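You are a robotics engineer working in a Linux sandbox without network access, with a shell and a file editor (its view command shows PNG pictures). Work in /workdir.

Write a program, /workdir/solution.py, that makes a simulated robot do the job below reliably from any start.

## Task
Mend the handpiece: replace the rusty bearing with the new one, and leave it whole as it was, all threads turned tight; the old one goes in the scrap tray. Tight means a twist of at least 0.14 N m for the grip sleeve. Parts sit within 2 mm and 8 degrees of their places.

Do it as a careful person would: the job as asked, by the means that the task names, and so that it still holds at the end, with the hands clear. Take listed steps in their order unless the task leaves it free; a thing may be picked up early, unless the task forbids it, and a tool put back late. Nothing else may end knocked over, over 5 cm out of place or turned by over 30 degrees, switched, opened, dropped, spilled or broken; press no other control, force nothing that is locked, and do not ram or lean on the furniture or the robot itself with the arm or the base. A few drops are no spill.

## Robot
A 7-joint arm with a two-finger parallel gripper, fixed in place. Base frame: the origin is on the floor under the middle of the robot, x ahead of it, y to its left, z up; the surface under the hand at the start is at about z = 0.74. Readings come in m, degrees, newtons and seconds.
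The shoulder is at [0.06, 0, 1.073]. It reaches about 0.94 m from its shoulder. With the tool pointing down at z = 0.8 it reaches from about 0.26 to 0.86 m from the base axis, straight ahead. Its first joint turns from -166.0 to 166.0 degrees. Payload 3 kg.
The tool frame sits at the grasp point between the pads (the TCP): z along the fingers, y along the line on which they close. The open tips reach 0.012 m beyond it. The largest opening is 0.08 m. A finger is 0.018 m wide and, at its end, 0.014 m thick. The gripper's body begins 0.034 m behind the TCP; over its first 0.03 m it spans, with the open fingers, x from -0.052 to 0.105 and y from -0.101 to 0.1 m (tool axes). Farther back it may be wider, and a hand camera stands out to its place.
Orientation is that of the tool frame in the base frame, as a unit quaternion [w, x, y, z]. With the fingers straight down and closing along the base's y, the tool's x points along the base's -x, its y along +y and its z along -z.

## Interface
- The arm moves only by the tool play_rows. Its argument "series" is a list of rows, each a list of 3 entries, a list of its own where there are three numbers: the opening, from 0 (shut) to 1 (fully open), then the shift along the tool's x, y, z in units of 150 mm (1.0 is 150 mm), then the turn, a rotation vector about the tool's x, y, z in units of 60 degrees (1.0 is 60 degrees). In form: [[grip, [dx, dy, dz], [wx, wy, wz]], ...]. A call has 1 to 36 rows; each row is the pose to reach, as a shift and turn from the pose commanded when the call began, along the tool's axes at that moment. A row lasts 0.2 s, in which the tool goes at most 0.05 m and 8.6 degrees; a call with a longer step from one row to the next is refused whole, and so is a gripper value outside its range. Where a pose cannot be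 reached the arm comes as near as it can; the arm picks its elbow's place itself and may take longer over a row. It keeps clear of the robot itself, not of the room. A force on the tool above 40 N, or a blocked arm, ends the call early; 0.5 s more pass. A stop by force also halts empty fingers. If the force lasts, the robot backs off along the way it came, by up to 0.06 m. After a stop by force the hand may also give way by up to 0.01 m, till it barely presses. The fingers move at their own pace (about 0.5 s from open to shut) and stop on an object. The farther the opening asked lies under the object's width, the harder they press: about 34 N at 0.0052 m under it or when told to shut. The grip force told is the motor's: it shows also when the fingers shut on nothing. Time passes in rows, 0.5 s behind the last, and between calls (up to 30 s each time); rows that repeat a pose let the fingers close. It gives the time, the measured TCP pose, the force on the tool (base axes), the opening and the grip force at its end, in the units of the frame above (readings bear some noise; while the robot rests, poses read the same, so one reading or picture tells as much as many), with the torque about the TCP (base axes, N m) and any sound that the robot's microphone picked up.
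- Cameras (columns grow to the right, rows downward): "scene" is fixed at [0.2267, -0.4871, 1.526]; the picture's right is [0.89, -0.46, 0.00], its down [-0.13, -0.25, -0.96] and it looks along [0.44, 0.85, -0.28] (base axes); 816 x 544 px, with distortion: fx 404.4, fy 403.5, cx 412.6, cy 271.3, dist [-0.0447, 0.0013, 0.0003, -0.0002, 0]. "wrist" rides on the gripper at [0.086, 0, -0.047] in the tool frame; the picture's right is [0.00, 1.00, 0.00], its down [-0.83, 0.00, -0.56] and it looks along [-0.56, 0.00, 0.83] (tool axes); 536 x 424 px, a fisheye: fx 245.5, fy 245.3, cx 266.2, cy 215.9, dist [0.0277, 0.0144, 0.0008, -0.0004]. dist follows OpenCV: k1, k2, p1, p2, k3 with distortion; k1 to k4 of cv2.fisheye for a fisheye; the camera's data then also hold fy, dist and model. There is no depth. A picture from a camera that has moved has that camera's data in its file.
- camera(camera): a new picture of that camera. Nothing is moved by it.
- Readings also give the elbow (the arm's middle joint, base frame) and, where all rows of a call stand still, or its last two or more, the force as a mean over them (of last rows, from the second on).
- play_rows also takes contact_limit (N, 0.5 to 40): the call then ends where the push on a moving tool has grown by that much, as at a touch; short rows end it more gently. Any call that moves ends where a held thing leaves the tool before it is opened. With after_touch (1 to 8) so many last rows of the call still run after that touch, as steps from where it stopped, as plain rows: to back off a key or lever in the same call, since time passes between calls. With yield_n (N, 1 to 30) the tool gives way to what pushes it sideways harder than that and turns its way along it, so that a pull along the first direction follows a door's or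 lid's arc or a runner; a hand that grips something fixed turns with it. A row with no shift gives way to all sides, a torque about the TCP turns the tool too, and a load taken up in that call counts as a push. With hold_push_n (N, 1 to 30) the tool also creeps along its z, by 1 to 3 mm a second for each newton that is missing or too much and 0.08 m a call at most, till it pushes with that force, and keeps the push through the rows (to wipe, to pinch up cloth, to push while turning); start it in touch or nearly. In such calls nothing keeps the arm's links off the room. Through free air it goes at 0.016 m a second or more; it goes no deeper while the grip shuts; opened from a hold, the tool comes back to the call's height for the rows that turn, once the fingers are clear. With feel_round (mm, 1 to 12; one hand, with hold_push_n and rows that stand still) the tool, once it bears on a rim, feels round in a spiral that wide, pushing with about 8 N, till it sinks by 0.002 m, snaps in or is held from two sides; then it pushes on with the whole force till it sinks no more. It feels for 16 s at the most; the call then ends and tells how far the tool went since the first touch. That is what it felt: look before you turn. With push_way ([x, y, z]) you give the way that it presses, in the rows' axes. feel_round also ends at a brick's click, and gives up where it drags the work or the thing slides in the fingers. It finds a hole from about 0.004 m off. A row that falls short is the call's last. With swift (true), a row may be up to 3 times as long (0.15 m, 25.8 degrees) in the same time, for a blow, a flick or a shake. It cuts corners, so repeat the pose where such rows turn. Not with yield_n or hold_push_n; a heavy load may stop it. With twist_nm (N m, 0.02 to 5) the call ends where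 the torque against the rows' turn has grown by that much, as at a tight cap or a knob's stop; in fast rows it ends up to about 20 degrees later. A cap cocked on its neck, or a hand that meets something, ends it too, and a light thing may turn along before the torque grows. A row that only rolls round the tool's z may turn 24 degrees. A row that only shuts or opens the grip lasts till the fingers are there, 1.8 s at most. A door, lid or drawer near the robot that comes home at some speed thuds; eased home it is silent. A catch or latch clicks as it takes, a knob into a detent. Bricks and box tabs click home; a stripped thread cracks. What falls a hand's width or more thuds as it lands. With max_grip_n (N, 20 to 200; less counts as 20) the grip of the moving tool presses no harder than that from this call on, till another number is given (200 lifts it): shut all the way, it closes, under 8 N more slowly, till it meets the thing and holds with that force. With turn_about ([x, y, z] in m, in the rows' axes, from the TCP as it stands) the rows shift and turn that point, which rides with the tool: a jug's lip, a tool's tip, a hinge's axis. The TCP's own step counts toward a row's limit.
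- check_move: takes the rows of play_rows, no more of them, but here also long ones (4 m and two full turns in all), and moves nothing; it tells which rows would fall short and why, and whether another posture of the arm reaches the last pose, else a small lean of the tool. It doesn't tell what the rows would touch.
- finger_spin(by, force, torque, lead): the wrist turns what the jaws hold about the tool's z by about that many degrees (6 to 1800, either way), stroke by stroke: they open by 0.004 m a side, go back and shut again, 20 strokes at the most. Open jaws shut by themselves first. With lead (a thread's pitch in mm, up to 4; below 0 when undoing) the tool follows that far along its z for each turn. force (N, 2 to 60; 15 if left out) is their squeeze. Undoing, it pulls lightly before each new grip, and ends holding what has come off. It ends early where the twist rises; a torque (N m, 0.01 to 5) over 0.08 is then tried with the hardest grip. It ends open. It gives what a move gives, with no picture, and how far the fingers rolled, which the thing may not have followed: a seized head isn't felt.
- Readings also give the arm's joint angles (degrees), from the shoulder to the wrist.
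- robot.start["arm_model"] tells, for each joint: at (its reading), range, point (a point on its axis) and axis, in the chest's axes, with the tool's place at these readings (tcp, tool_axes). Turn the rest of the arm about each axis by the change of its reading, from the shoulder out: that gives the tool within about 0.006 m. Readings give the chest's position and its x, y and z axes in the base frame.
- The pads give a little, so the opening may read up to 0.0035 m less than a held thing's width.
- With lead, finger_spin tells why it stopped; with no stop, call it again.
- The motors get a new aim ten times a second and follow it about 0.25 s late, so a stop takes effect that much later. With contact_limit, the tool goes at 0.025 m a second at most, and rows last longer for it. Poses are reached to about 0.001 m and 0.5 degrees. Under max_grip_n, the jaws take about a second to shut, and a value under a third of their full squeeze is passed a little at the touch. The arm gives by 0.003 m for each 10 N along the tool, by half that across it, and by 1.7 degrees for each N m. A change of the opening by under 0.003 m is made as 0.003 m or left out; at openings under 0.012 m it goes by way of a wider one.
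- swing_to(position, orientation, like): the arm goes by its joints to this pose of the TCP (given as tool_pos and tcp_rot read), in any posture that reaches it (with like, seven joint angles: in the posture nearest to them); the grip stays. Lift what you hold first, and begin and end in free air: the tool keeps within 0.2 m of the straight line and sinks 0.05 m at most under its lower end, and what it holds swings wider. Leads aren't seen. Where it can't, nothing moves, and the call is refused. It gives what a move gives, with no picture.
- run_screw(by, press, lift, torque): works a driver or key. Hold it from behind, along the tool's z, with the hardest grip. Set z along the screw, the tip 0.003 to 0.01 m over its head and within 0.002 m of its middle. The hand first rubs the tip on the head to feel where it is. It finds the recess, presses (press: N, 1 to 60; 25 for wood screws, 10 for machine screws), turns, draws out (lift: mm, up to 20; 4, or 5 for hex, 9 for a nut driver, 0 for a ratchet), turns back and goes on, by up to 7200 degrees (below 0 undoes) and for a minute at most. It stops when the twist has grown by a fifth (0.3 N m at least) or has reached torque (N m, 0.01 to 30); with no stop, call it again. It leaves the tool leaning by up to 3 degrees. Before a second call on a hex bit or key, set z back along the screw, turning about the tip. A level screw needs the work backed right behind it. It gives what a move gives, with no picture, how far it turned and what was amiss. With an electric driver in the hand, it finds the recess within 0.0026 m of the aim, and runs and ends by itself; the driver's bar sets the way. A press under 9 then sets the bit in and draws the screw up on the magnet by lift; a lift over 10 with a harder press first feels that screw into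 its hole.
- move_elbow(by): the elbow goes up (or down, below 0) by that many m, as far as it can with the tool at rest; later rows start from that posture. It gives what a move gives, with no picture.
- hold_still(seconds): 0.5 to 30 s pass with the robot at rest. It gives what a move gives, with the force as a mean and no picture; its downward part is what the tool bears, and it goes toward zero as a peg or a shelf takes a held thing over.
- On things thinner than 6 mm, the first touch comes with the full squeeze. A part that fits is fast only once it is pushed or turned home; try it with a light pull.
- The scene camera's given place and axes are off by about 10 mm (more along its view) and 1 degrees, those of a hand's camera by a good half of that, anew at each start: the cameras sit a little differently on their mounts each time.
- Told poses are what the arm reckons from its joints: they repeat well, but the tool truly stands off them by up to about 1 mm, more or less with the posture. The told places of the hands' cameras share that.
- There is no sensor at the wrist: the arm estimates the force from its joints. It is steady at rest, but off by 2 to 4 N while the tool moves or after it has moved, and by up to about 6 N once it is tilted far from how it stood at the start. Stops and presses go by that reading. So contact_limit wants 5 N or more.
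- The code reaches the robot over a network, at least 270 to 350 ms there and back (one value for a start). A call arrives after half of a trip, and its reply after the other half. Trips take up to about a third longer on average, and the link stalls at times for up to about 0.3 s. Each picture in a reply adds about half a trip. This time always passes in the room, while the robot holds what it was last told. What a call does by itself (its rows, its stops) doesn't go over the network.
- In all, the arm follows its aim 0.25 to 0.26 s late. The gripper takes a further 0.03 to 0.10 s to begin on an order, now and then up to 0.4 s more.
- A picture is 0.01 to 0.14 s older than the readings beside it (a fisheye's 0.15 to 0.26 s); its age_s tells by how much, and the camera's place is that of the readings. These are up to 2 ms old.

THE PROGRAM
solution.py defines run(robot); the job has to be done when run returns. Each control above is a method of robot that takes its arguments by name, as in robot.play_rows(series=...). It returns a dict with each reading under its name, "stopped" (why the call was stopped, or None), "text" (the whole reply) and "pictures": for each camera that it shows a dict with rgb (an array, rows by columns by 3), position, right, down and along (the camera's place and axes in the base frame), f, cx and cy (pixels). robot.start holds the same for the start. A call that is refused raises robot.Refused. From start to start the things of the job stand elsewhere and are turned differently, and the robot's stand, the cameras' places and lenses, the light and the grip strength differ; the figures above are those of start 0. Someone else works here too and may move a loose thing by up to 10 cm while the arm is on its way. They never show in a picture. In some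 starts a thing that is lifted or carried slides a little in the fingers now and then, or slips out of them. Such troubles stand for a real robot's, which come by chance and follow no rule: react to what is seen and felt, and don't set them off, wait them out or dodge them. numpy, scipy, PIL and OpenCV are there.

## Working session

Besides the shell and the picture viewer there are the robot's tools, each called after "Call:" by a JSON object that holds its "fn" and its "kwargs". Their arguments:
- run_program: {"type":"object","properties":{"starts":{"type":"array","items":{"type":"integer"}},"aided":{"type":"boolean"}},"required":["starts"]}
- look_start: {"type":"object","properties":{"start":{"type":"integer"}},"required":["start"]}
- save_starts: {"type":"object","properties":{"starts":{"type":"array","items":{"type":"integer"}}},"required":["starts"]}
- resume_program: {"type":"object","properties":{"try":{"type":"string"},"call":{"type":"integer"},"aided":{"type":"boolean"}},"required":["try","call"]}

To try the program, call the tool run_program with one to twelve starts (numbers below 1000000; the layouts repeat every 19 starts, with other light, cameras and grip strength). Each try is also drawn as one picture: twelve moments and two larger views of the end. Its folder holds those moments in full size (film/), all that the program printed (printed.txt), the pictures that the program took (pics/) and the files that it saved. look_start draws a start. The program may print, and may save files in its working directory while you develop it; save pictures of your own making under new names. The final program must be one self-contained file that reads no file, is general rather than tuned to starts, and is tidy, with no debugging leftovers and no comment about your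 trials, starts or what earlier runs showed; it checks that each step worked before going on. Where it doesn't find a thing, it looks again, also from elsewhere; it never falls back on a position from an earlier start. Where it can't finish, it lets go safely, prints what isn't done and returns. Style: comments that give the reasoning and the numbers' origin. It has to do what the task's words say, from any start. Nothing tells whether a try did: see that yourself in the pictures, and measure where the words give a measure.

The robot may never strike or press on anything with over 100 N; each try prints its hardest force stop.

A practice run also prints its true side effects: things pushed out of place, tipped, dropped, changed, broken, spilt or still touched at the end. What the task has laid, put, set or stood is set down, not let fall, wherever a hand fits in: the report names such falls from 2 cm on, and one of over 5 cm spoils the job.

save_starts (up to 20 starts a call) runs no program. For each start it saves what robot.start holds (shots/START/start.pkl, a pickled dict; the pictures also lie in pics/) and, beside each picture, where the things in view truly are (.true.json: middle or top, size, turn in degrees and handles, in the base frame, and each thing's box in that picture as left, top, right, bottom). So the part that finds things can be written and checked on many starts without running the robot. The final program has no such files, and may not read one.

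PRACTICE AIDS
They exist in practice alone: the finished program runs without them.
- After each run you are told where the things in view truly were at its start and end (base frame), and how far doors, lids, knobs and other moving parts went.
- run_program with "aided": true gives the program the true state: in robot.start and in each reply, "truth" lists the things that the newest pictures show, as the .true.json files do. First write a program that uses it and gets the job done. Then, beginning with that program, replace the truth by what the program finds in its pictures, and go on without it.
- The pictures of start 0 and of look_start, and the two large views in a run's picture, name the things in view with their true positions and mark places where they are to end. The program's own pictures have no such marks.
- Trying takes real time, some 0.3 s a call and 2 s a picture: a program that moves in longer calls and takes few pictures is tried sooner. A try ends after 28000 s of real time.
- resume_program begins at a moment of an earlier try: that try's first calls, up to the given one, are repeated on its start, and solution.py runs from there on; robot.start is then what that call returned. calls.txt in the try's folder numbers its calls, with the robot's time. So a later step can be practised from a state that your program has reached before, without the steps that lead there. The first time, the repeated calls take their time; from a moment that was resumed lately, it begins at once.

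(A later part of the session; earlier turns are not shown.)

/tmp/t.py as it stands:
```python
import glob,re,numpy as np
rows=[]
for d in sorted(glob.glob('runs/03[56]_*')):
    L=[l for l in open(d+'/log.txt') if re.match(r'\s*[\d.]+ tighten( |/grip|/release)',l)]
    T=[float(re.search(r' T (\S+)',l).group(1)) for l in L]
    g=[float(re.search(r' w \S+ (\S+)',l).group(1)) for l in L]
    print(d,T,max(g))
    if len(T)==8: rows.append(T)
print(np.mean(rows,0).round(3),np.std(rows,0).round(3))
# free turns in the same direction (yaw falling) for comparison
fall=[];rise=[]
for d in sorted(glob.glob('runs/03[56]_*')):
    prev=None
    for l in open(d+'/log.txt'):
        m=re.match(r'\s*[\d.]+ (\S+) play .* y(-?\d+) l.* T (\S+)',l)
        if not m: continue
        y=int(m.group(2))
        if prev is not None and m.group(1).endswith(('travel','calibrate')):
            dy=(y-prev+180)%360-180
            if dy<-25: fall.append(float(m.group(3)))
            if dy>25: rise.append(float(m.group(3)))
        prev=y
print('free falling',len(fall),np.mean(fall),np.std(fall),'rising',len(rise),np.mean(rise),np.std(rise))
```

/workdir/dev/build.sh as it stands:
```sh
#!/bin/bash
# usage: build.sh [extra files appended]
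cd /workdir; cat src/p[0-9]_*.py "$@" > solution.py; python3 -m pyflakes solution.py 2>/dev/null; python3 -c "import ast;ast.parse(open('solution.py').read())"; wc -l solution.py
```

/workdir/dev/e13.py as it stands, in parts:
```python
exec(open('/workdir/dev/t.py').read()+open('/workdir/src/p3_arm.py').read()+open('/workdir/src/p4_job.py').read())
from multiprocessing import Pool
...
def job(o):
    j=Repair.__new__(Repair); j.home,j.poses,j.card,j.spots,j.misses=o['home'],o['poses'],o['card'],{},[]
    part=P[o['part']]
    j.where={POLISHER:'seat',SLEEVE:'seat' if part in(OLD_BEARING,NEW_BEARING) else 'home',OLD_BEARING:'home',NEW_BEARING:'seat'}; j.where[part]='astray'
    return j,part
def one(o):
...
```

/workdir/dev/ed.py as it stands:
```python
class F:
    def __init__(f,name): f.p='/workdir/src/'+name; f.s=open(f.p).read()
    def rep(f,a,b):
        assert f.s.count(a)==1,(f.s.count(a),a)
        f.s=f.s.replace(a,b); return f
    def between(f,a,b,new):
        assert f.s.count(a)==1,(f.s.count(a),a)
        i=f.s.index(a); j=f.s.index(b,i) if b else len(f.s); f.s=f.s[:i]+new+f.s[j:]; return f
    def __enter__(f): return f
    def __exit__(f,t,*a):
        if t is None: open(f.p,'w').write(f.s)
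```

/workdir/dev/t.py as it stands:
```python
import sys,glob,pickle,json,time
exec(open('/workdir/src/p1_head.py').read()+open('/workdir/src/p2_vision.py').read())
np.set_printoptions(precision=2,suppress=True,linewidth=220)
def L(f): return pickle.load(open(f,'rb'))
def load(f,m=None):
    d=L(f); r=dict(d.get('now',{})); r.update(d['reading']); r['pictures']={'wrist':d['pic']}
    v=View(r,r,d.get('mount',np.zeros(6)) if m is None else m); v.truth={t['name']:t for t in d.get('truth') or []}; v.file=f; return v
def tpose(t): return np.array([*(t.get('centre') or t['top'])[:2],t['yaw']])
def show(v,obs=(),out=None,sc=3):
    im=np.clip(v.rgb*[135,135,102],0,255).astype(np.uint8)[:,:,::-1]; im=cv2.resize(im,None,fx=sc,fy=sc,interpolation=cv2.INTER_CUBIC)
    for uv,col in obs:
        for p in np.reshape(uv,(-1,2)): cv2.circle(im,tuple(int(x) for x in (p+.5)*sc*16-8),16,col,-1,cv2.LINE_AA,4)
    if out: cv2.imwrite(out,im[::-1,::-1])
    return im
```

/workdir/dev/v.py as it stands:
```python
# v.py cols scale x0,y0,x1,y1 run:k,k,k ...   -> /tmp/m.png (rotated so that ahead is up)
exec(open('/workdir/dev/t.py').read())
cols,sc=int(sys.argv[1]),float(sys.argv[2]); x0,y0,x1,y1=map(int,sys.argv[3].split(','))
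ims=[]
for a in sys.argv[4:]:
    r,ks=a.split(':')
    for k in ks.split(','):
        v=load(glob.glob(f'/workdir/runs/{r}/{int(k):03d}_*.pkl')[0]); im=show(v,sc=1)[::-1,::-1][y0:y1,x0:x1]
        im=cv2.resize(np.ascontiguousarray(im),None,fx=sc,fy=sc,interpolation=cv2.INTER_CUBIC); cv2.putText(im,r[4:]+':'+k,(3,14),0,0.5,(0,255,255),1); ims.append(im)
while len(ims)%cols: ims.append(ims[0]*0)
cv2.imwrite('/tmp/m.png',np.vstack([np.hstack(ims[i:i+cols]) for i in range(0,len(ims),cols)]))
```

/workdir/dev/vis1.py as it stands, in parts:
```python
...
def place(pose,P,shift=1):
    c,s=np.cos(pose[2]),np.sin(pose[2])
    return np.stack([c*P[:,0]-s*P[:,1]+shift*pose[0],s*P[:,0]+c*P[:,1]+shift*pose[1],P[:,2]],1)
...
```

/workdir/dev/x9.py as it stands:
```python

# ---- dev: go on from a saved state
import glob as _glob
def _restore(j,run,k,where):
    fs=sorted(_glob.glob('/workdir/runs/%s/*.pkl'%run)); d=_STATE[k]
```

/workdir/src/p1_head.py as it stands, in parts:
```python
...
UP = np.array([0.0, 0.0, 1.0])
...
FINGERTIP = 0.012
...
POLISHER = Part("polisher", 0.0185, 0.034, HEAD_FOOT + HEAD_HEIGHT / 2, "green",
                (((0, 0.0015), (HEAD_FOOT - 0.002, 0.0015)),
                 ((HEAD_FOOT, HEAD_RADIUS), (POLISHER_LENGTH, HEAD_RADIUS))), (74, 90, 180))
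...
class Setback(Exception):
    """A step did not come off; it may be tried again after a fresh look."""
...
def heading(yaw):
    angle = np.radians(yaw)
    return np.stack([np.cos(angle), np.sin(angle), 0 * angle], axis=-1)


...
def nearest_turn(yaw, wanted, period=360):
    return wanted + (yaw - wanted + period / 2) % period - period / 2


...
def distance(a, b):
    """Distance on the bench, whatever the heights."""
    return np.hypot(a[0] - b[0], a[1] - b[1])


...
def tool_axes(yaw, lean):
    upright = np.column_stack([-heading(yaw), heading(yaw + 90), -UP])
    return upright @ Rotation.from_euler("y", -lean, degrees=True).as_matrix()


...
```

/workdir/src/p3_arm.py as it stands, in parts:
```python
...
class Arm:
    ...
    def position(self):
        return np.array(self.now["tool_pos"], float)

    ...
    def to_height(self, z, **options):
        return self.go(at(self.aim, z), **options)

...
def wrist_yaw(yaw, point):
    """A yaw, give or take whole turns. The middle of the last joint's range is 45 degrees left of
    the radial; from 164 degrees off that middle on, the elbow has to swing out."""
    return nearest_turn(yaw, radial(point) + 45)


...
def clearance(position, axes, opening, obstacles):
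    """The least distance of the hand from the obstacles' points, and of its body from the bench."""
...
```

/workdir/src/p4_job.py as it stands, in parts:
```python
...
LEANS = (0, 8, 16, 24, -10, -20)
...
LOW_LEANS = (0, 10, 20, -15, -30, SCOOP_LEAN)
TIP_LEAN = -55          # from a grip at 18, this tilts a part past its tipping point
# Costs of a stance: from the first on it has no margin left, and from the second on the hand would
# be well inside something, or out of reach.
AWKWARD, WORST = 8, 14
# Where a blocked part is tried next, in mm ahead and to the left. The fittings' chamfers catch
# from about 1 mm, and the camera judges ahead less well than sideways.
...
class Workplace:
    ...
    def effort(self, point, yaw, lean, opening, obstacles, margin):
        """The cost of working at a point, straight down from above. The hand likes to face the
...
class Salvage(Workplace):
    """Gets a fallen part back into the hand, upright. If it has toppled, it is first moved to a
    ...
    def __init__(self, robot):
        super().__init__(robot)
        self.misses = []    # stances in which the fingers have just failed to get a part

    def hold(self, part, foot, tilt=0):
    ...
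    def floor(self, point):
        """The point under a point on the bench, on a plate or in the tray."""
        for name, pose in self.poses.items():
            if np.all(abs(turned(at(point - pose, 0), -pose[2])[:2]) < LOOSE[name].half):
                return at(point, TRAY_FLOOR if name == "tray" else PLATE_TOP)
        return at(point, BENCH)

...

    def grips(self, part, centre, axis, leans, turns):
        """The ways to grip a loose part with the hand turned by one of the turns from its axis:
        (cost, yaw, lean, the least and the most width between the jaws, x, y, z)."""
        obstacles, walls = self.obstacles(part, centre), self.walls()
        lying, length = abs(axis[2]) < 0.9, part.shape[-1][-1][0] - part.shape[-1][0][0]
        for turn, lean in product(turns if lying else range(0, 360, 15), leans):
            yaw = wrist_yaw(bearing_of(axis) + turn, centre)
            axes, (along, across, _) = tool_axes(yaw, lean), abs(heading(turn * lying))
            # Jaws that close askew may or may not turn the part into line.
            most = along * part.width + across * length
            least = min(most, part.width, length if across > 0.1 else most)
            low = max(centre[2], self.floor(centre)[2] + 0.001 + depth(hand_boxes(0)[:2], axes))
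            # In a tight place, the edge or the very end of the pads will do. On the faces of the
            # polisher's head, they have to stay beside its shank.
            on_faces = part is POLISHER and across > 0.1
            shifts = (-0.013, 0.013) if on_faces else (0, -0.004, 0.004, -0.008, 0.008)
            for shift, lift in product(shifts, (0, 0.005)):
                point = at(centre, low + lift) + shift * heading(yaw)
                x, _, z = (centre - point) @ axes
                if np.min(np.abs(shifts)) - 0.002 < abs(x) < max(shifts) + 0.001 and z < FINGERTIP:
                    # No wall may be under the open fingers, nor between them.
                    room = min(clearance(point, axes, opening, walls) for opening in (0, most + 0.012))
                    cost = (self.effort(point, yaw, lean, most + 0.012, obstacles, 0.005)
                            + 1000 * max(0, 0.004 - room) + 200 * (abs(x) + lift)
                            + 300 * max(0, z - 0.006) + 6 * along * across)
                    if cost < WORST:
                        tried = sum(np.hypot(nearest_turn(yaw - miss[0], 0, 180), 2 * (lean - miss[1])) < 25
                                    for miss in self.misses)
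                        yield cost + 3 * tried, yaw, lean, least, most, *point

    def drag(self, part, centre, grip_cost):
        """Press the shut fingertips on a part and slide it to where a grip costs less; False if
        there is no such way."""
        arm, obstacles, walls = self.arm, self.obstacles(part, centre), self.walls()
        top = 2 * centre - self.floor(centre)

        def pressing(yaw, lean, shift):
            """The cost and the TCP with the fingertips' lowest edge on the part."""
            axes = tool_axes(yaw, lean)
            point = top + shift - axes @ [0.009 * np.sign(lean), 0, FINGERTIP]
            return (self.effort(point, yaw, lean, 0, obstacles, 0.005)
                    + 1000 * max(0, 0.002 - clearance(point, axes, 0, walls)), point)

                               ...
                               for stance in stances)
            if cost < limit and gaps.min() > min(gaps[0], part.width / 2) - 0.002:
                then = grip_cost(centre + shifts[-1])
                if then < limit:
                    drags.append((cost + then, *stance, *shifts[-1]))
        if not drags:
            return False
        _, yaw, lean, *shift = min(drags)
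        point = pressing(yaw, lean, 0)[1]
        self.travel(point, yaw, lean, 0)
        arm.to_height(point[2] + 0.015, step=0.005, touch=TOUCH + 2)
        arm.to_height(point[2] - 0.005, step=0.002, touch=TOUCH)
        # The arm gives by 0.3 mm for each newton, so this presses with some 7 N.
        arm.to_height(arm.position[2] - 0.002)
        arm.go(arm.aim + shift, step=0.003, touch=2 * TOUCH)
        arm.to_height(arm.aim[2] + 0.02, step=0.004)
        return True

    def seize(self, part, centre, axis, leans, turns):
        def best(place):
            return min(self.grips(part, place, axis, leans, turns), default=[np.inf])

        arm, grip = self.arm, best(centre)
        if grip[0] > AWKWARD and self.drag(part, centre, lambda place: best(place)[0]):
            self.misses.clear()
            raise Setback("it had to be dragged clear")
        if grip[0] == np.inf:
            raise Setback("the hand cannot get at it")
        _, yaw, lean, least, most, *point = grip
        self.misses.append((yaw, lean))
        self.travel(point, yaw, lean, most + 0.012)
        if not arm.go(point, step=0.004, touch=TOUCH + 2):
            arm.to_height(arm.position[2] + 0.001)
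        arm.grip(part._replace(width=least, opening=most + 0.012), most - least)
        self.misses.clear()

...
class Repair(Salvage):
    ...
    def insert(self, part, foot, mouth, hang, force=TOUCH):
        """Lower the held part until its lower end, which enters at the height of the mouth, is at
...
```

View /tmp/m.png

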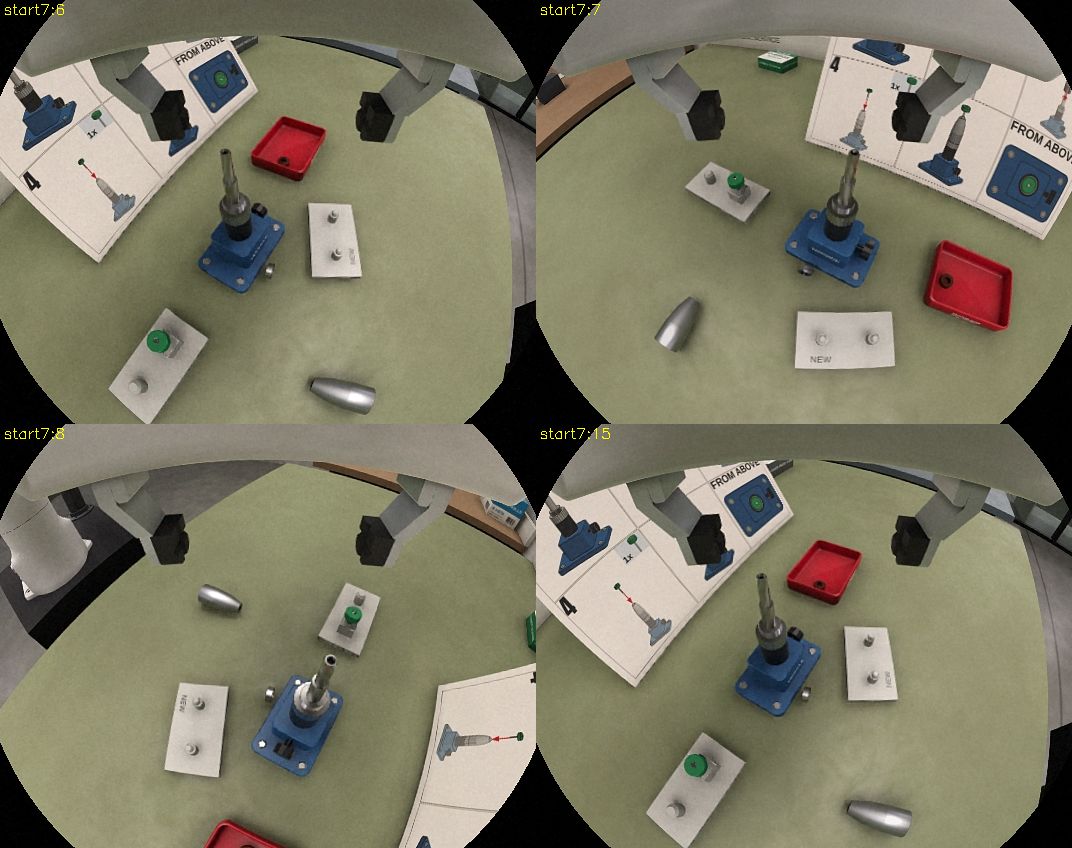

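```bash
cd /workdir; python3 - <<'EOF'
import sys; sys.path.insert(0,'dev')
from ed import *
with F('p4_job.py') as f:
    f.rep('''        self.misses = []    # stances in which the fingers have just failed to get a part
''','''        self.misses = []    # the (place, yaw, lean) of each vain attempt at a fallen part
''')
    f.rep('''    def grips(self, part, centre, axis, leans, turns):
''','''    def doubt(self, centre, yaw, lean):
        """The extra cost of a stance much like one that has already failed at this place."""
        return 3 * sum(np.hypot(nearest_turn(yaw - miss[0], 0, 180), 2 * (lean - miss[1])) < 25
                       for place, *miss in self.misses if distance(place, centre) < 0.015)

    def grips(self, part, centre, axis, leans, turns):
''')
    f.between('''                        tried = sum(np.hypot(''','''
    def drag(''','''                        yield cost + self.doubt(centre, yaw, lean), yaw, lean, least, most, *point
''')
    f.rep('''            return (self.effort(point, yaw, lean, 0, obstacles, 0.005)
''','''            return (self.effort(point, yaw, lean, 0, obstacles, 0.008) + self.doubt(centre, yaw, lean)
''')
    f.rep('''        point = pressing(yaw, lean, 0)[1]
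''','''        point = pressing(yaw, lean, 0)[1]
        self.misses.append((centre, yaw, lean))
''')
    f.rep('''        # The arm gives by 0.3 mm for each newton, so this presses with some 7 N.
        arm.to_height(arm.position[2] - 0.002)
''','''        # The arm gives by 0.3 mm for each newton, so this presses with some 10 N.
        arm.to_height(arm.position[2] - 0.003)
''')
    f.rep('''            self.misses.clear()
            raise Setback("it had to be dragged clear")''','''            raise Setback("it had to be dragged clear")''')
    f.rep('''self.misses.append((yaw, lean))''','''self.misses.append((centre, yaw, lean))''')
EOF
dev/build.sh dev/debug.py dev/x9.py; sed -n '/def doubt/,/def lay_aside/p' src/p4_job.py
```

```text
1645 solution.py
    def doubt(self, centre, yaw, lean):
        """The extra cost of a stance much like one that has already failed at this place."""
        return 3 * sum(np.hypot(nearest_turn(yaw - miss[0], 0, 180), 2 * (lean - miss[1])) < 25
                       for place, *miss in self.misses if distance(place, centre) < 0.015)

    def grips(self, part, centre, axis, leans, turns):
        """The ways to grip a loose part with the hand turned by one of the turns from its axis:
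        (cost, yaw, lean, the least and the most width between the jaws, x, y, z)."""
        obstacles, walls = self.obstacles(part, centre), self.walls()
        lying, length = abs(axis[2]) < 0.9, part.shape[-1][-1][0] - part.shape[-1][0][0]
        for turn, lean in product(turns if lying else range(0, 360, 15), leans):
            yaw = wrist_yaw(bearing_of(axis) + turn, centre)
            axes, (along, across, _) = tool_axes(yaw, lean), abs(heading(turn * lying))
            # Jaws that close askew may or may not turn the part into line.
            most = along * part.width + across * length
            least = min(most, part.width, length if across > 0.1 else most)
            low = max(centre[2], self.floor(centre)[2] + 0.001 + depth(hand_boxes(0)[:2], axes))
            # In a tight place, the edge or the very end of the pads will do. On the faces of the
            # polisher's head, they have to stay beside its shank.
            on_faces = part is POLISHER and across > 0.1
            shifts = (-0.013, 0.013) if on_faces else (0, -0.004, 0.004, -0.008, 0.008)
            for shift, lift in product(shifts, (0, 0.005)):
                point = at(centre, low + lift) + shift * heading(yaw)
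                x, _, z = (centre - point) @ axes
                if np.min(np.abs(shifts)) - 0.002 < abs(x) < max(shifts) + 0.001 and z < FINGERTIP:
                    # No wall may be under the open fingers, nor between them.
                    room = min(clearance(point, axes, opening, walls) for opening in (0, most + 0.012))
                    cost = (self.effort(point, yaw, lean, most + 0.012, obstacles, 0.005)
                            + 1000 * max(0, 0.004 - room) + 200 * (abs(x) + lift)
                            + 300 * max(0, z - 0.006) + 6 * along * across)
                    if cost < WORST:
                        yield cost + self.doubt(centre, yaw, lean), yaw, lean, least, most, *point

    def drag(self, part, centre, grip_cost):
        """Press the shut fingertips on a part and slide it to where a grip costs less; False if
        there is no such way."""
        arm, obstacles, walls = self.arm, self.obstacles(part, centre), self.walls()
        top = 2 * centre - self.floor(centre)

        def pressing(yaw, lean, shift):
            """The cost and the TCP with the fingertips' lowest edge on the part."""
            axes = tool_axes(yaw, lean)
            point = top + shift - axes @ [0.009 * np.sign(lean), 0, FINGERTIP]
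            return (self.effort(point, yaw, lean, 0, obstacles, 0.008) + self.doubt(centre, yaw, lean)
                    + 1000 * max(0, 0.002 - clearance(point, axes, 0, walls)), point)

        stances = sorted(product(wrist_yaw(self.home[2] + np.arange(0, 360, 15), centre), LOW_LEANS),
                         key=lambda stance: pressing(*stance, 0)[0])[:8]
        drags, limit = [], min(grip_cost(centre) - 1, WORST)
        for way in heading(np.arange(0, 360, 30)):
            shifts = np.linspace(0, 0.05, 6)[:, None] * way
            # The part may slide along a wall or away from it, but not into it.
            gaps = np.linalg.norm((centre + shifts[:, None] - walls)[..., :2], axis=-1).min(axis=1)
            cost, stance = min((max(pressing(*stance, shift)[0] for shift in shifts), stance)
                               for stance in stances)
            if cost < limit and gaps.min() > min(gaps[0], part.width / 2) - 0.002:
                then = grip_cost(centre + shifts[-1])
                if then < limit:
                    drags.append((cost + then, *stance, *shifts[-1]))
        if not drags:
            return False
        _, yaw, lean, *shift = min(drags)
        point = pressing(yaw, lean, 0)[1]
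        self.misses.append((centre, yaw, lean))
        self.travel(point, yaw, lean, 0)
        arm.to_height(point[2] + 0.015, step=0.005, touch=TOUCH + 2)
        arm.to_height(point[2] - 0.005, step=0.002, touch=TOUCH)
        # The arm gives by 0.3 mm for each newton, so this presses with some 10 N.
        arm.to_height(arm.position[2] - 0.003)
        arm.go(arm.aim + shift, step=0.003, touch=2 * TOUCH)
        arm.to_height(arm.aim[2] + 0.02, step=0.004)
        return True

    def seize(self, part, centre, axis, leans, turns):
        def best(place):
            return min(self.grips(part, place, axis, leans, turns), default=[np.inf])

        arm, grip = self.arm, best(centre)
        if grip[0] > AWKWARD and self.drag(part, centre, lambda place: best(place)[0]):
            raise Setback("it had to be dragged clear")
        if grip[0] == np.inf:
            raise Setback("the hand cannot get at it")
        _, yaw, lean, least, most, *point = grip
        self.misses.append((centre, yaw, lean))
        self.travel(point, yaw, lean, most + 0.012)
        if not arm.go(point, step=0.004, touch=TOUCH + 2):
            arm.to_height(arm.position[2] + 0.001)
        arm.grip(part._replace(width=least, opening=most + 0.012), most - least)
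        self.misses.clear()

    def lay_aside(self, part, spot, yaw, lean):
```

Call:
{"fn": "resume_program", "kwargs": {"try": "028_start7", "call": 114, "aided": true}}

```text
start 7: the program ran to its end; ended at 370 s after 33 calls; force stops 0; side effects: motor worn was dropped, not set down; picture: runs/043_start7/film.png
truly, at the start (base frame, m): new bearing middle [0.51, -0.037, 0.765], turned -62.0 degrees; grip sleeve middle [0.608, 0.0, 0.853], turned -90.0 degrees; rubber polisher middle [0.608, 0.0, 0.892], turned -90.0 degrees; scrap tray top [0.635, -0.171, 0.744], turned -87.0 degrees; bearing holder middle [0.521, -0.059, 0.753], turned -62.0 degrees; scrap tray middle [0.635, -0.171, 0.751], turned -87.0 degrees
truly, at the end (base frame, m): new bearing middle [0.495, 0.122, 0.748], turned -134.0 degrees; grip sleeve middle [0.445, 0.083, 0.753], turned 59.0 degrees; rubber polisher middle [0.608, 0.132, 0.768], turned -130.0 degrees; rusty bearing middle [0.629, -0.138, 0.747], turned -90.0 degrees; scrap tray top [0.635, -0.171, 0.744], turned -87.0 degrees; parts board middle [0.608, 0.16, 0.754], turned -90.0 degrees; bearing holder middle [0.521, -0.059, 0.753], turned -62.0 degrees; scrap tray middle [0.635, -0.171, 0.751], turned -87.0 degrees; leaflet middle [0.857, -0.085, 0.873], turned -87.0 degrees
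  truth [([0.566, 0.012, 0.748], 90)]
now aside
```

```bash
cd /workdir; python3 - <<'EOF'
import sys; sys.path.insert(0,'dev')
from ed import *
with F('p4_job.py') as f:
    f.rep('''# Costs of a stance: from the first on it has no margin left, and from the second on the hand would
# be well inside something, or out of reach.
AWKWARD, WORST = 8, 14
''','''# Costs of a stance: from the first on the hand is likely to brush something, and from the second
# on it would be well inside it, or out of reach.
AWKWARD, WORST = 11, 14
''')
EOF
python3 dev/mk9.py 032_start2 25 OLD_BEARING seat,seat,astray,seat; dev/build.sh dev/debug.py dev/x9.py
```

```text
/workdir/runs/032_start2/025_bring-whereabouts-approach.pkl 95 268.6 s camera

1645 solution.py
```

Call:
{"fn": "resume_program", "kwargs": {"try": "032_start2", "call": 95, "aided": true}}

```text
start 2: the program ran to its end; ended at 460 s after 96 calls; force stops 0; side effects: motor worn was dropped, not set down; picture: runs/044_start2/film.png
truly, at the start (base frame, m): new bearing middle [0.76, -0.107, 0.765], turned -85.0 degrees; grip sleeve middle [0.808, 0.05, 0.853], turned -90.0 degrees; rubber polisher middle [0.808, 0.05, 0.892], turned -90.0 degrees; scrap tray top [0.91, -0.041, 0.744], turned -94.0 degrees
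truly, at the end (base frame, m): new bearing middle [0.76, -0.107, 0.765], turned -85.0 degrees; grip sleeve middle [0.808, 0.236, 0.778], turned 51.0 degrees; rubber polisher middle [0.626, 0.055, 0.75], turned -148.0 degrees; rusty bearing middle [0.86, -0.004, 0.743], turned -7.0 degrees; scrap tray top [0.91, -0.041, 0.744], turned -94.0 degrees; scrap tray middle [0.91, -0.041, 0.751], turned -94.0 degrees; bearing holder middle [0.762, -0.131, 0.753], turned -85.0 degrees; parts board middle [0.808, 0.21, 0.754], turned -90.0 degrees; leaflet middle [1.114, -0.007, 0.873], turned -83.0 degrees
  truth [([0.86, -0.004, 0.743], 0)]
the hand cannot get at it
  truth [([0.86, -0.004, 0.743], 0)]
the hand cannot get at it
  truth [([0.86, -0.004, 0.743], 0)]
the hand cannot get at it
  truth [([0.86, -0.004, 0.743], 0)]
the hand cannot get at it
```

```bash
cd /workdir; grep fit_part runs/044_start2/log.txt | tail -3; cat > dev/e15.py <<'EOF'
exec(open('/workdir/dev/e13.py').read().split("def one(o)")[0])
d=pickle.load(open(sorted(glob.glob('/workdir/runs/044_start2/*.pkl'))[-2],'rb'))
o=dict(home=d['home'],poses=d['poses'],card=d['card'],part='rusty bearing')
j,part=job(o); j.where[POLISHER]='aside'
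centre=np.array([0.8595,-0.004,0.7432]); axis=UP
obstacles, walls = j.obstacles(part, centre), j.walls()
top = 2 * centre - j.floor(centre)
def pressing(yaw, lean, shift):
    axes = tool_axes(yaw, lean)
    point = top + shift - axes @ [0.009 * np.sign(lean), 0, FINGERTIP]
    return (j.effort(point, yaw, lean, 0, obstacles, 0.008)+ 1000 * max(0, 0.002 - clearance(point, axes, 0, walls)), point)
S=sorted((pressing(y,l,0)[0],y,l) for y,l in product(wrist_yaw(j.home[2] + np.arange(0, 360, 15), centre), LOW_LEANS))
print(np.round(S[:10],1))
best=lambda p:min(j.grips(part,p,axis,LEANS,range(0,360,15)),default=[np.inf])[0]
for az in range(0,360,15):
    shifts = np.linspace(0, 0.05, 6)[:, None] * heading(az)
    gaps = np.linalg.norm((centre + shifts[:, None] - walls)[..., :2], axis=-1).min(axis=1)
    c=[round(float(max(pressing(y,l,s)[0] for s in shifts)),1) for _,y,l in S[:8]]
    print(az,np.round(gaps*1e3,1),c,round(best(centre+shifts[-1]),1),round(best(centre+shifts[3]),1))
EOF
python3 dev/e15.py; python3 dev/v.py 2 1 0,0,536,424 044_start2:6,7,8,4
```

```text
     > fit_part ['rusty bearing'] (0.59, array([ 0.8609, -0.0043,  0.7434]), 'tilt', 1, 'az', 42)
     > fit_part ['rusty bearing'] (0.7, array([ 0.8608, -0.0044,  0.7433]), 'tilt', 1, 'az', 0)
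     > fit_part ['rusty bearing'] (0.7, array([ 0.8609, -0.0044,  0.7433]), 'tilt', 180, 'az', 154)
[[  12.8 -105.   -30. ]
 [  16.4  -15.    10. ]
 [  18.8   75.    20. ]
 [  19.1  150.     0. ]
 [  19.7  -15.     0. ]
 [  20.1  150.   -15. ]
 [  20.5  120.   -15. ]
 [  20.6  135.   -15. ]
 [  21.1  135.     0. ]
 [  21.2  165.     0. ]]
0 [15.   5.1  5.2 15.  17.5 16.9] [59.2, 50.1, 64.0, 70.9, 70.4, 35.5, 51.0, 40.9] inf inf
15 [15.   5.5  4.  10.5  7.3  4.1] [68.3, 60.6, 70.2, 77.4, 80.0, 47.2, 59.5, 53.4] inf inf
30 [15.   6.7  2.   3.4  2.5  7.7] [63.1, 62.5, 66.4, 74.2, 81.7, 43.5, 61.2, 51.7] inf inf
45 [15.   8.4  5.3  5.7 10.1 17.6] [55.9, 47.2, 63.7, 56.3, 68.0, 33.7, 54.8, 41.3] inf inf
60 [15.  10.6 10.  13.5 17.4 24.9] [50.6, 36.5, 60.4, 43.4, 58.7, 23.1, 48.3, 32.4] inf inf
75 [15.  13.  14.6 21.2 25.2 27.8] [40.9, 21.7, 49.6, 38.2, 45.0, 22.1, 42.4, 26.8] inf inf
90 [15.  15.6 14.9 14.9 14.9 14.9] [33.3, 18.7, 35.7, 34.5, 28.8, 28.0, 35.5, 31.8] inf inf
105 [15.  14.   9.7  7.1  4.6  2.2] [32.7, 28.4, 34.6, 28.7, 25.7, 35.1, 38.6, 37.5] inf inf
120 [15.  12.5  5.   0.3  5.4 10.2] [27.8, 31.5, 31.3, 31.5, 29.9, 37.5, 38.5, 38.2] inf inf
135 [15.  12.1  2.3  6.5 13.5 20.5] [21.9, 34.7, 26.8, 28.9, 29.1, 36.7, 36.2, 36.3] inf inf
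150 [15.  12.9  6.8  8.7 13.7 18.7] [20.9, 35.0, 20.8, 29.9, 32.1, 36.9, 35.5, 36.1] inf inf
165 [15.  14.7  5.7  1.8  4.3  6.7] [21.7, 37.3, 18.8, 31.5, 35.8, 38.7, 34.8, 37.3] inf inf
180 [15.  16.2  8.   6.4  6.3  6.4] [20.7, 37.2, 18.8, 31.4, 34.7, 38.2, 28.6, 34.2] 6.9 8.4
195 [15.  17.6 12.8 14.1 16.8 19.3] [16.3, 31.8, 18.8, 24.1, 28.3, 32.8, 21.0, 25.7] 3.6 6.2
210 [15.  19.8 18.  21.4 26.3 31.3] [12.8, 27.8, 18.8, 19.1, 25.2, 28.0, 20.5, 20.6] 1.9 6.4
225 [15.  21.6 23.1 27.8 34.6 41.7] [12.8, 23.0, 18.8, 19.1, 19.7, 22.1, 20.5, 20.6] 1.6 6.2
240 [15.  19.5 23.9 28.3 32.8 37.2] [12.8, 17.8, 18.8, 19.1, 19.7, 20.1, 20.5, 20.6] 1.4 6.1
255 [15.  17.  19.  21.  22.9 24.9] [12.8, 16.4, 18.8, 19.1, 19.7, 20.1, 20.5, 20.6] 3.0 8.5
270 [15.  14.3 13.7 13.1 12.5 11.9] [23.0, 16.4, 22.3, 24.9, 21.0, 21.1, 20.6, 20.7] 9.8 13.7
285 [15.  11.8  8.7  5.5  2.2  1.3] [33.5, 19.1, 34.0, 46.3, 45.2, 23.5, 25.0, 22.4] inf inf
300 [15.   9.5  4.   1.8  7.3 12.7] [45.6, 21.9, 45.3, 50.2, 47.4, 23.3, 29.5, 24.3] inf inf
315 [15.   7.5  0.7  7.6 15.1 22.6] [46.5, 33.9, 45.3, 51.9, 49.6, 23.7, 32.8, 24.9] inf inf
330 [15.   6.1  3.4 11.9 20.9 29.9] [52.6, 41.4, 53.4, 58.4, 57.1, 25.0, 40.3, 31.3] inf inf
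345 [15.   5.4  4.7 14.5 24.3 29.9] [55.8, 47.2, 59.1, 64.0, 63.7, 31.6, 44.5, 37.0] inf inf
```

View /tmp/m.png

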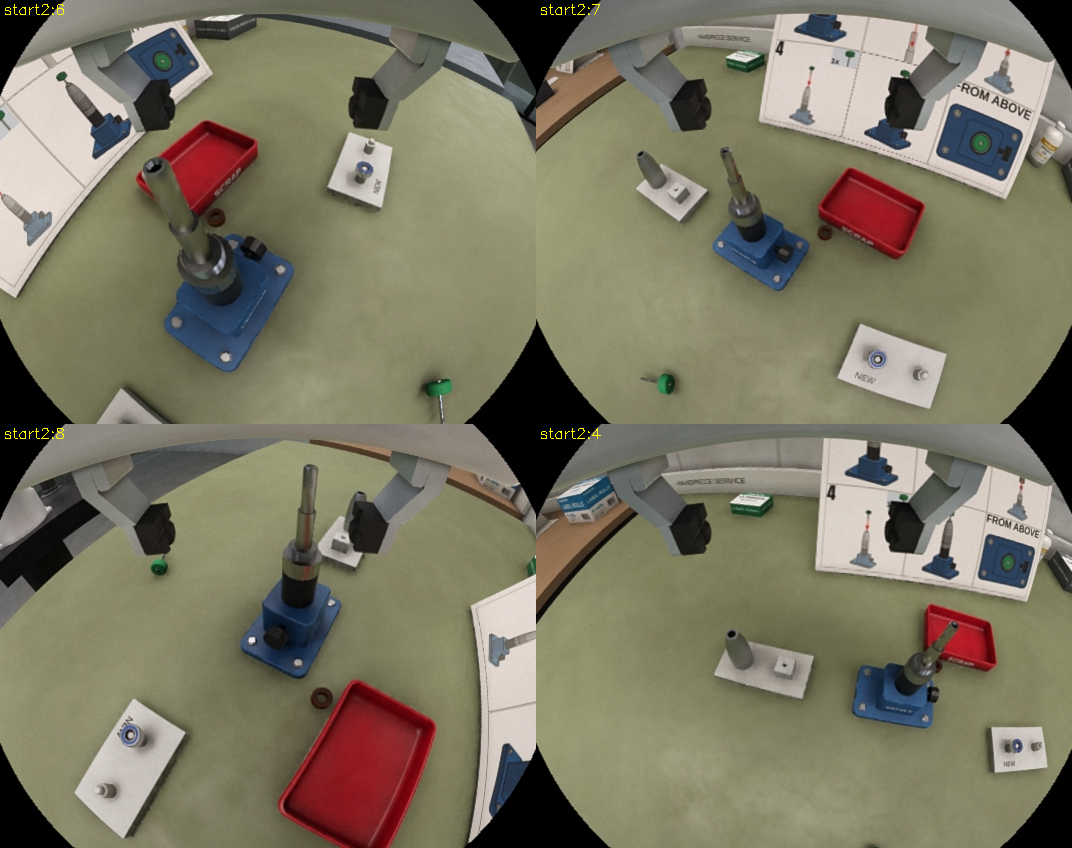

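```bash
cd /workdir; python3 - <<'EOF'
import sys; sys.path.insert(0,'dev')
from ed import *
with F('p4_job.py') as f:
    f.rep('''        drags, limit = [], min(grip_cost(centre) - 1, WORST)
''','''        # Where no grip is possible, even a drag that brushes something is worth trying.
        drags, limit = [], min(grip_cost(centre) - 1, 1.5 * WORST)
''')
EOF
dev/build.sh dev/debug.py dev/x9.py
```

```text
1646 solution.py
```

Call:
{"fn": "resume_program", "kwargs": {"try": "032_start2", "call": 95, "aided": true}}

```text
start 2: the program ran to its end; ended at 340 s after 32 calls; force stops 0; side effects: motor worn is still touched; motor worn was dropped, not set down; picture: runs/045_start2/film.png
truly, at the start (base frame, m): new bearing middle [0.76, -0.107, 0.765], turned -85.0 degrees; grip sleeve middle [0.808, 0.05, 0.853], turned -90.0 degrees; rubber polisher middle [0.808, 0.05, 0.892], turned -90.0 degrees; scrap tray top [0.91, -0.041, 0.744], turned -94.0 degrees
truly, at the end (base frame, m): new bearing middle [0.76, -0.107, 0.765], turned -85.0 degrees; grip sleeve middle [0.808, 0.236, 0.778], turned 51.0 degrees; rubber polisher middle [0.626, 0.055, 0.75], turned -148.0 degrees; rusty bearing middle [0.86, -0.004, 0.773], turned 5.0 degrees; scrap tray top [0.911, -0.041, 0.744], turned -94.0 degrees; scrap tray middle [0.911, -0.041, 0.751], turned -94.0 degrees; bearing holder middle [0.762, -0.131, 0.753], turned -85.0 degrees; parts board middle [0.808, 0.21, 0.754], turned -90.0 degrees; leaflet middle [1.114, -0.007, 0.873], turned -83.0 degrees
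  truth [([0.86, -0.004, 0.743], 0)]
now hand
```

```bash
cd /workdir; cat > dev/x10.py <<'EOF'

_grips=Salvage.grips
def _g2(self,part,centre,axis,leans,turns):
    return (g for g in _grips(self,part,centre,axis,leans,turns) if g[0]<9)
Salvage.grips=_g2
EOF
dev/build.sh dev/debug.py dev/x9.py dev/x10.py
```

```text
1651 solution.py
```

Call:
{"fn": "resume_program", "kwargs": {"try": "032_start2", "call": 95, "aided": true}}

```text
start 2: the program ran to its end; ended at 434 s after 70 calls; force stops 0; side effects: motor worn is still touched; picture: runs/046_start2/film.png
truly, at the start (base frame, m): new bearing middle [0.76, -0.107, 0.765], turned -85.0 degrees; grip sleeve middle [0.808, 0.05, 0.853], turned -90.0 degrees; rubber polisher middle [0.808, 0.05, 0.892], turned -90.0 degrees; scrap tray top [0.91, -0.041, 0.744], turned -94.0 degrees
truly, at the end (base frame, m): new bearing middle [0.76, -0.107, 0.765], turned -85.0 degrees; grip sleeve middle [0.808, 0.236, 0.778], turned 51.0 degrees; rubber polisher middle [0.626, 0.055, 0.75], turned -148.0 degrees; rusty bearing middle [0.839, -0.045, 0.773], turned -7.0 degrees; scrap tray middle [0.914, -0.042, 0.751], turned -95.0 degrees; bearing holder middle [0.762, -0.131, 0.753], turned -85.0 degrees; parts board middle [0.808, 0.21, 0.754], turned -90.0 degrees; leaflet middle [1.114, -0.007, 0.873], turned -83.0 degrees
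  truth [([0.86, -0.004, 0.743], 0)]
it had to be dragged clear
  truth [([0.839, -0.045, 0.743], 0)]
now hand
```

```bash
cd /workdir; python3 dev/mk9.py 032_start4 10 POLISHER astray,home,home,seat; dev/build.sh dev/debug.py dev/x9.py
```

```text
/workdir/runs/032_start4/010_bring-whereabouts-approach.pkl 28 54.7 s camera

1646 solution.py
```

Call:
{"fn": "resume_program", "kwargs": {"try": "032_start4", "call": 28, "aided": true}}

```text
start 4: the program ran to its end; ended at 225 s after 70 calls; force stops 0; side effects: none; picture: runs/047_start4/film.png
truly, at the start (base frame, m): new bearing middle [0.485, 0.548, 0.765], turned -40.0 degrees; grip sleeve middle [0.395, 0.677, 0.853], turned -45.0 degrees; rubber polisher middle [0.395, 0.677, 0.892], turned -45.0 degrees; scrap tray top [0.543, 0.665, 0.744], turned 32.0 degrees
truly, at the end (base frame, m): new bearing middle [0.485, 0.548, 0.765], turned -40.0 degrees; grip sleeve middle [0.395, 0.677, 0.853], turned -45.0 degrees; rubber polisher middle [0.276, 0.541, 0.757], turned -68.0 degrees; scrap tray top [0.543, 0.665, 0.744], turned 32.0 degrees; bearing holder middle [0.504, 0.532, 0.753], turned -40.0 degrees; parts board middle [0.281, 0.791, 0.754], turned -45.0 degrees; scrap tray middle [0.543, 0.665, 0.751], turned 32.0 degrees
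  truth [([0.329, 0.73, 0.746], 72)]
it had to be dragged clear
  truth [([0.3, 0.722, 0.757], 180)]
now aside
```

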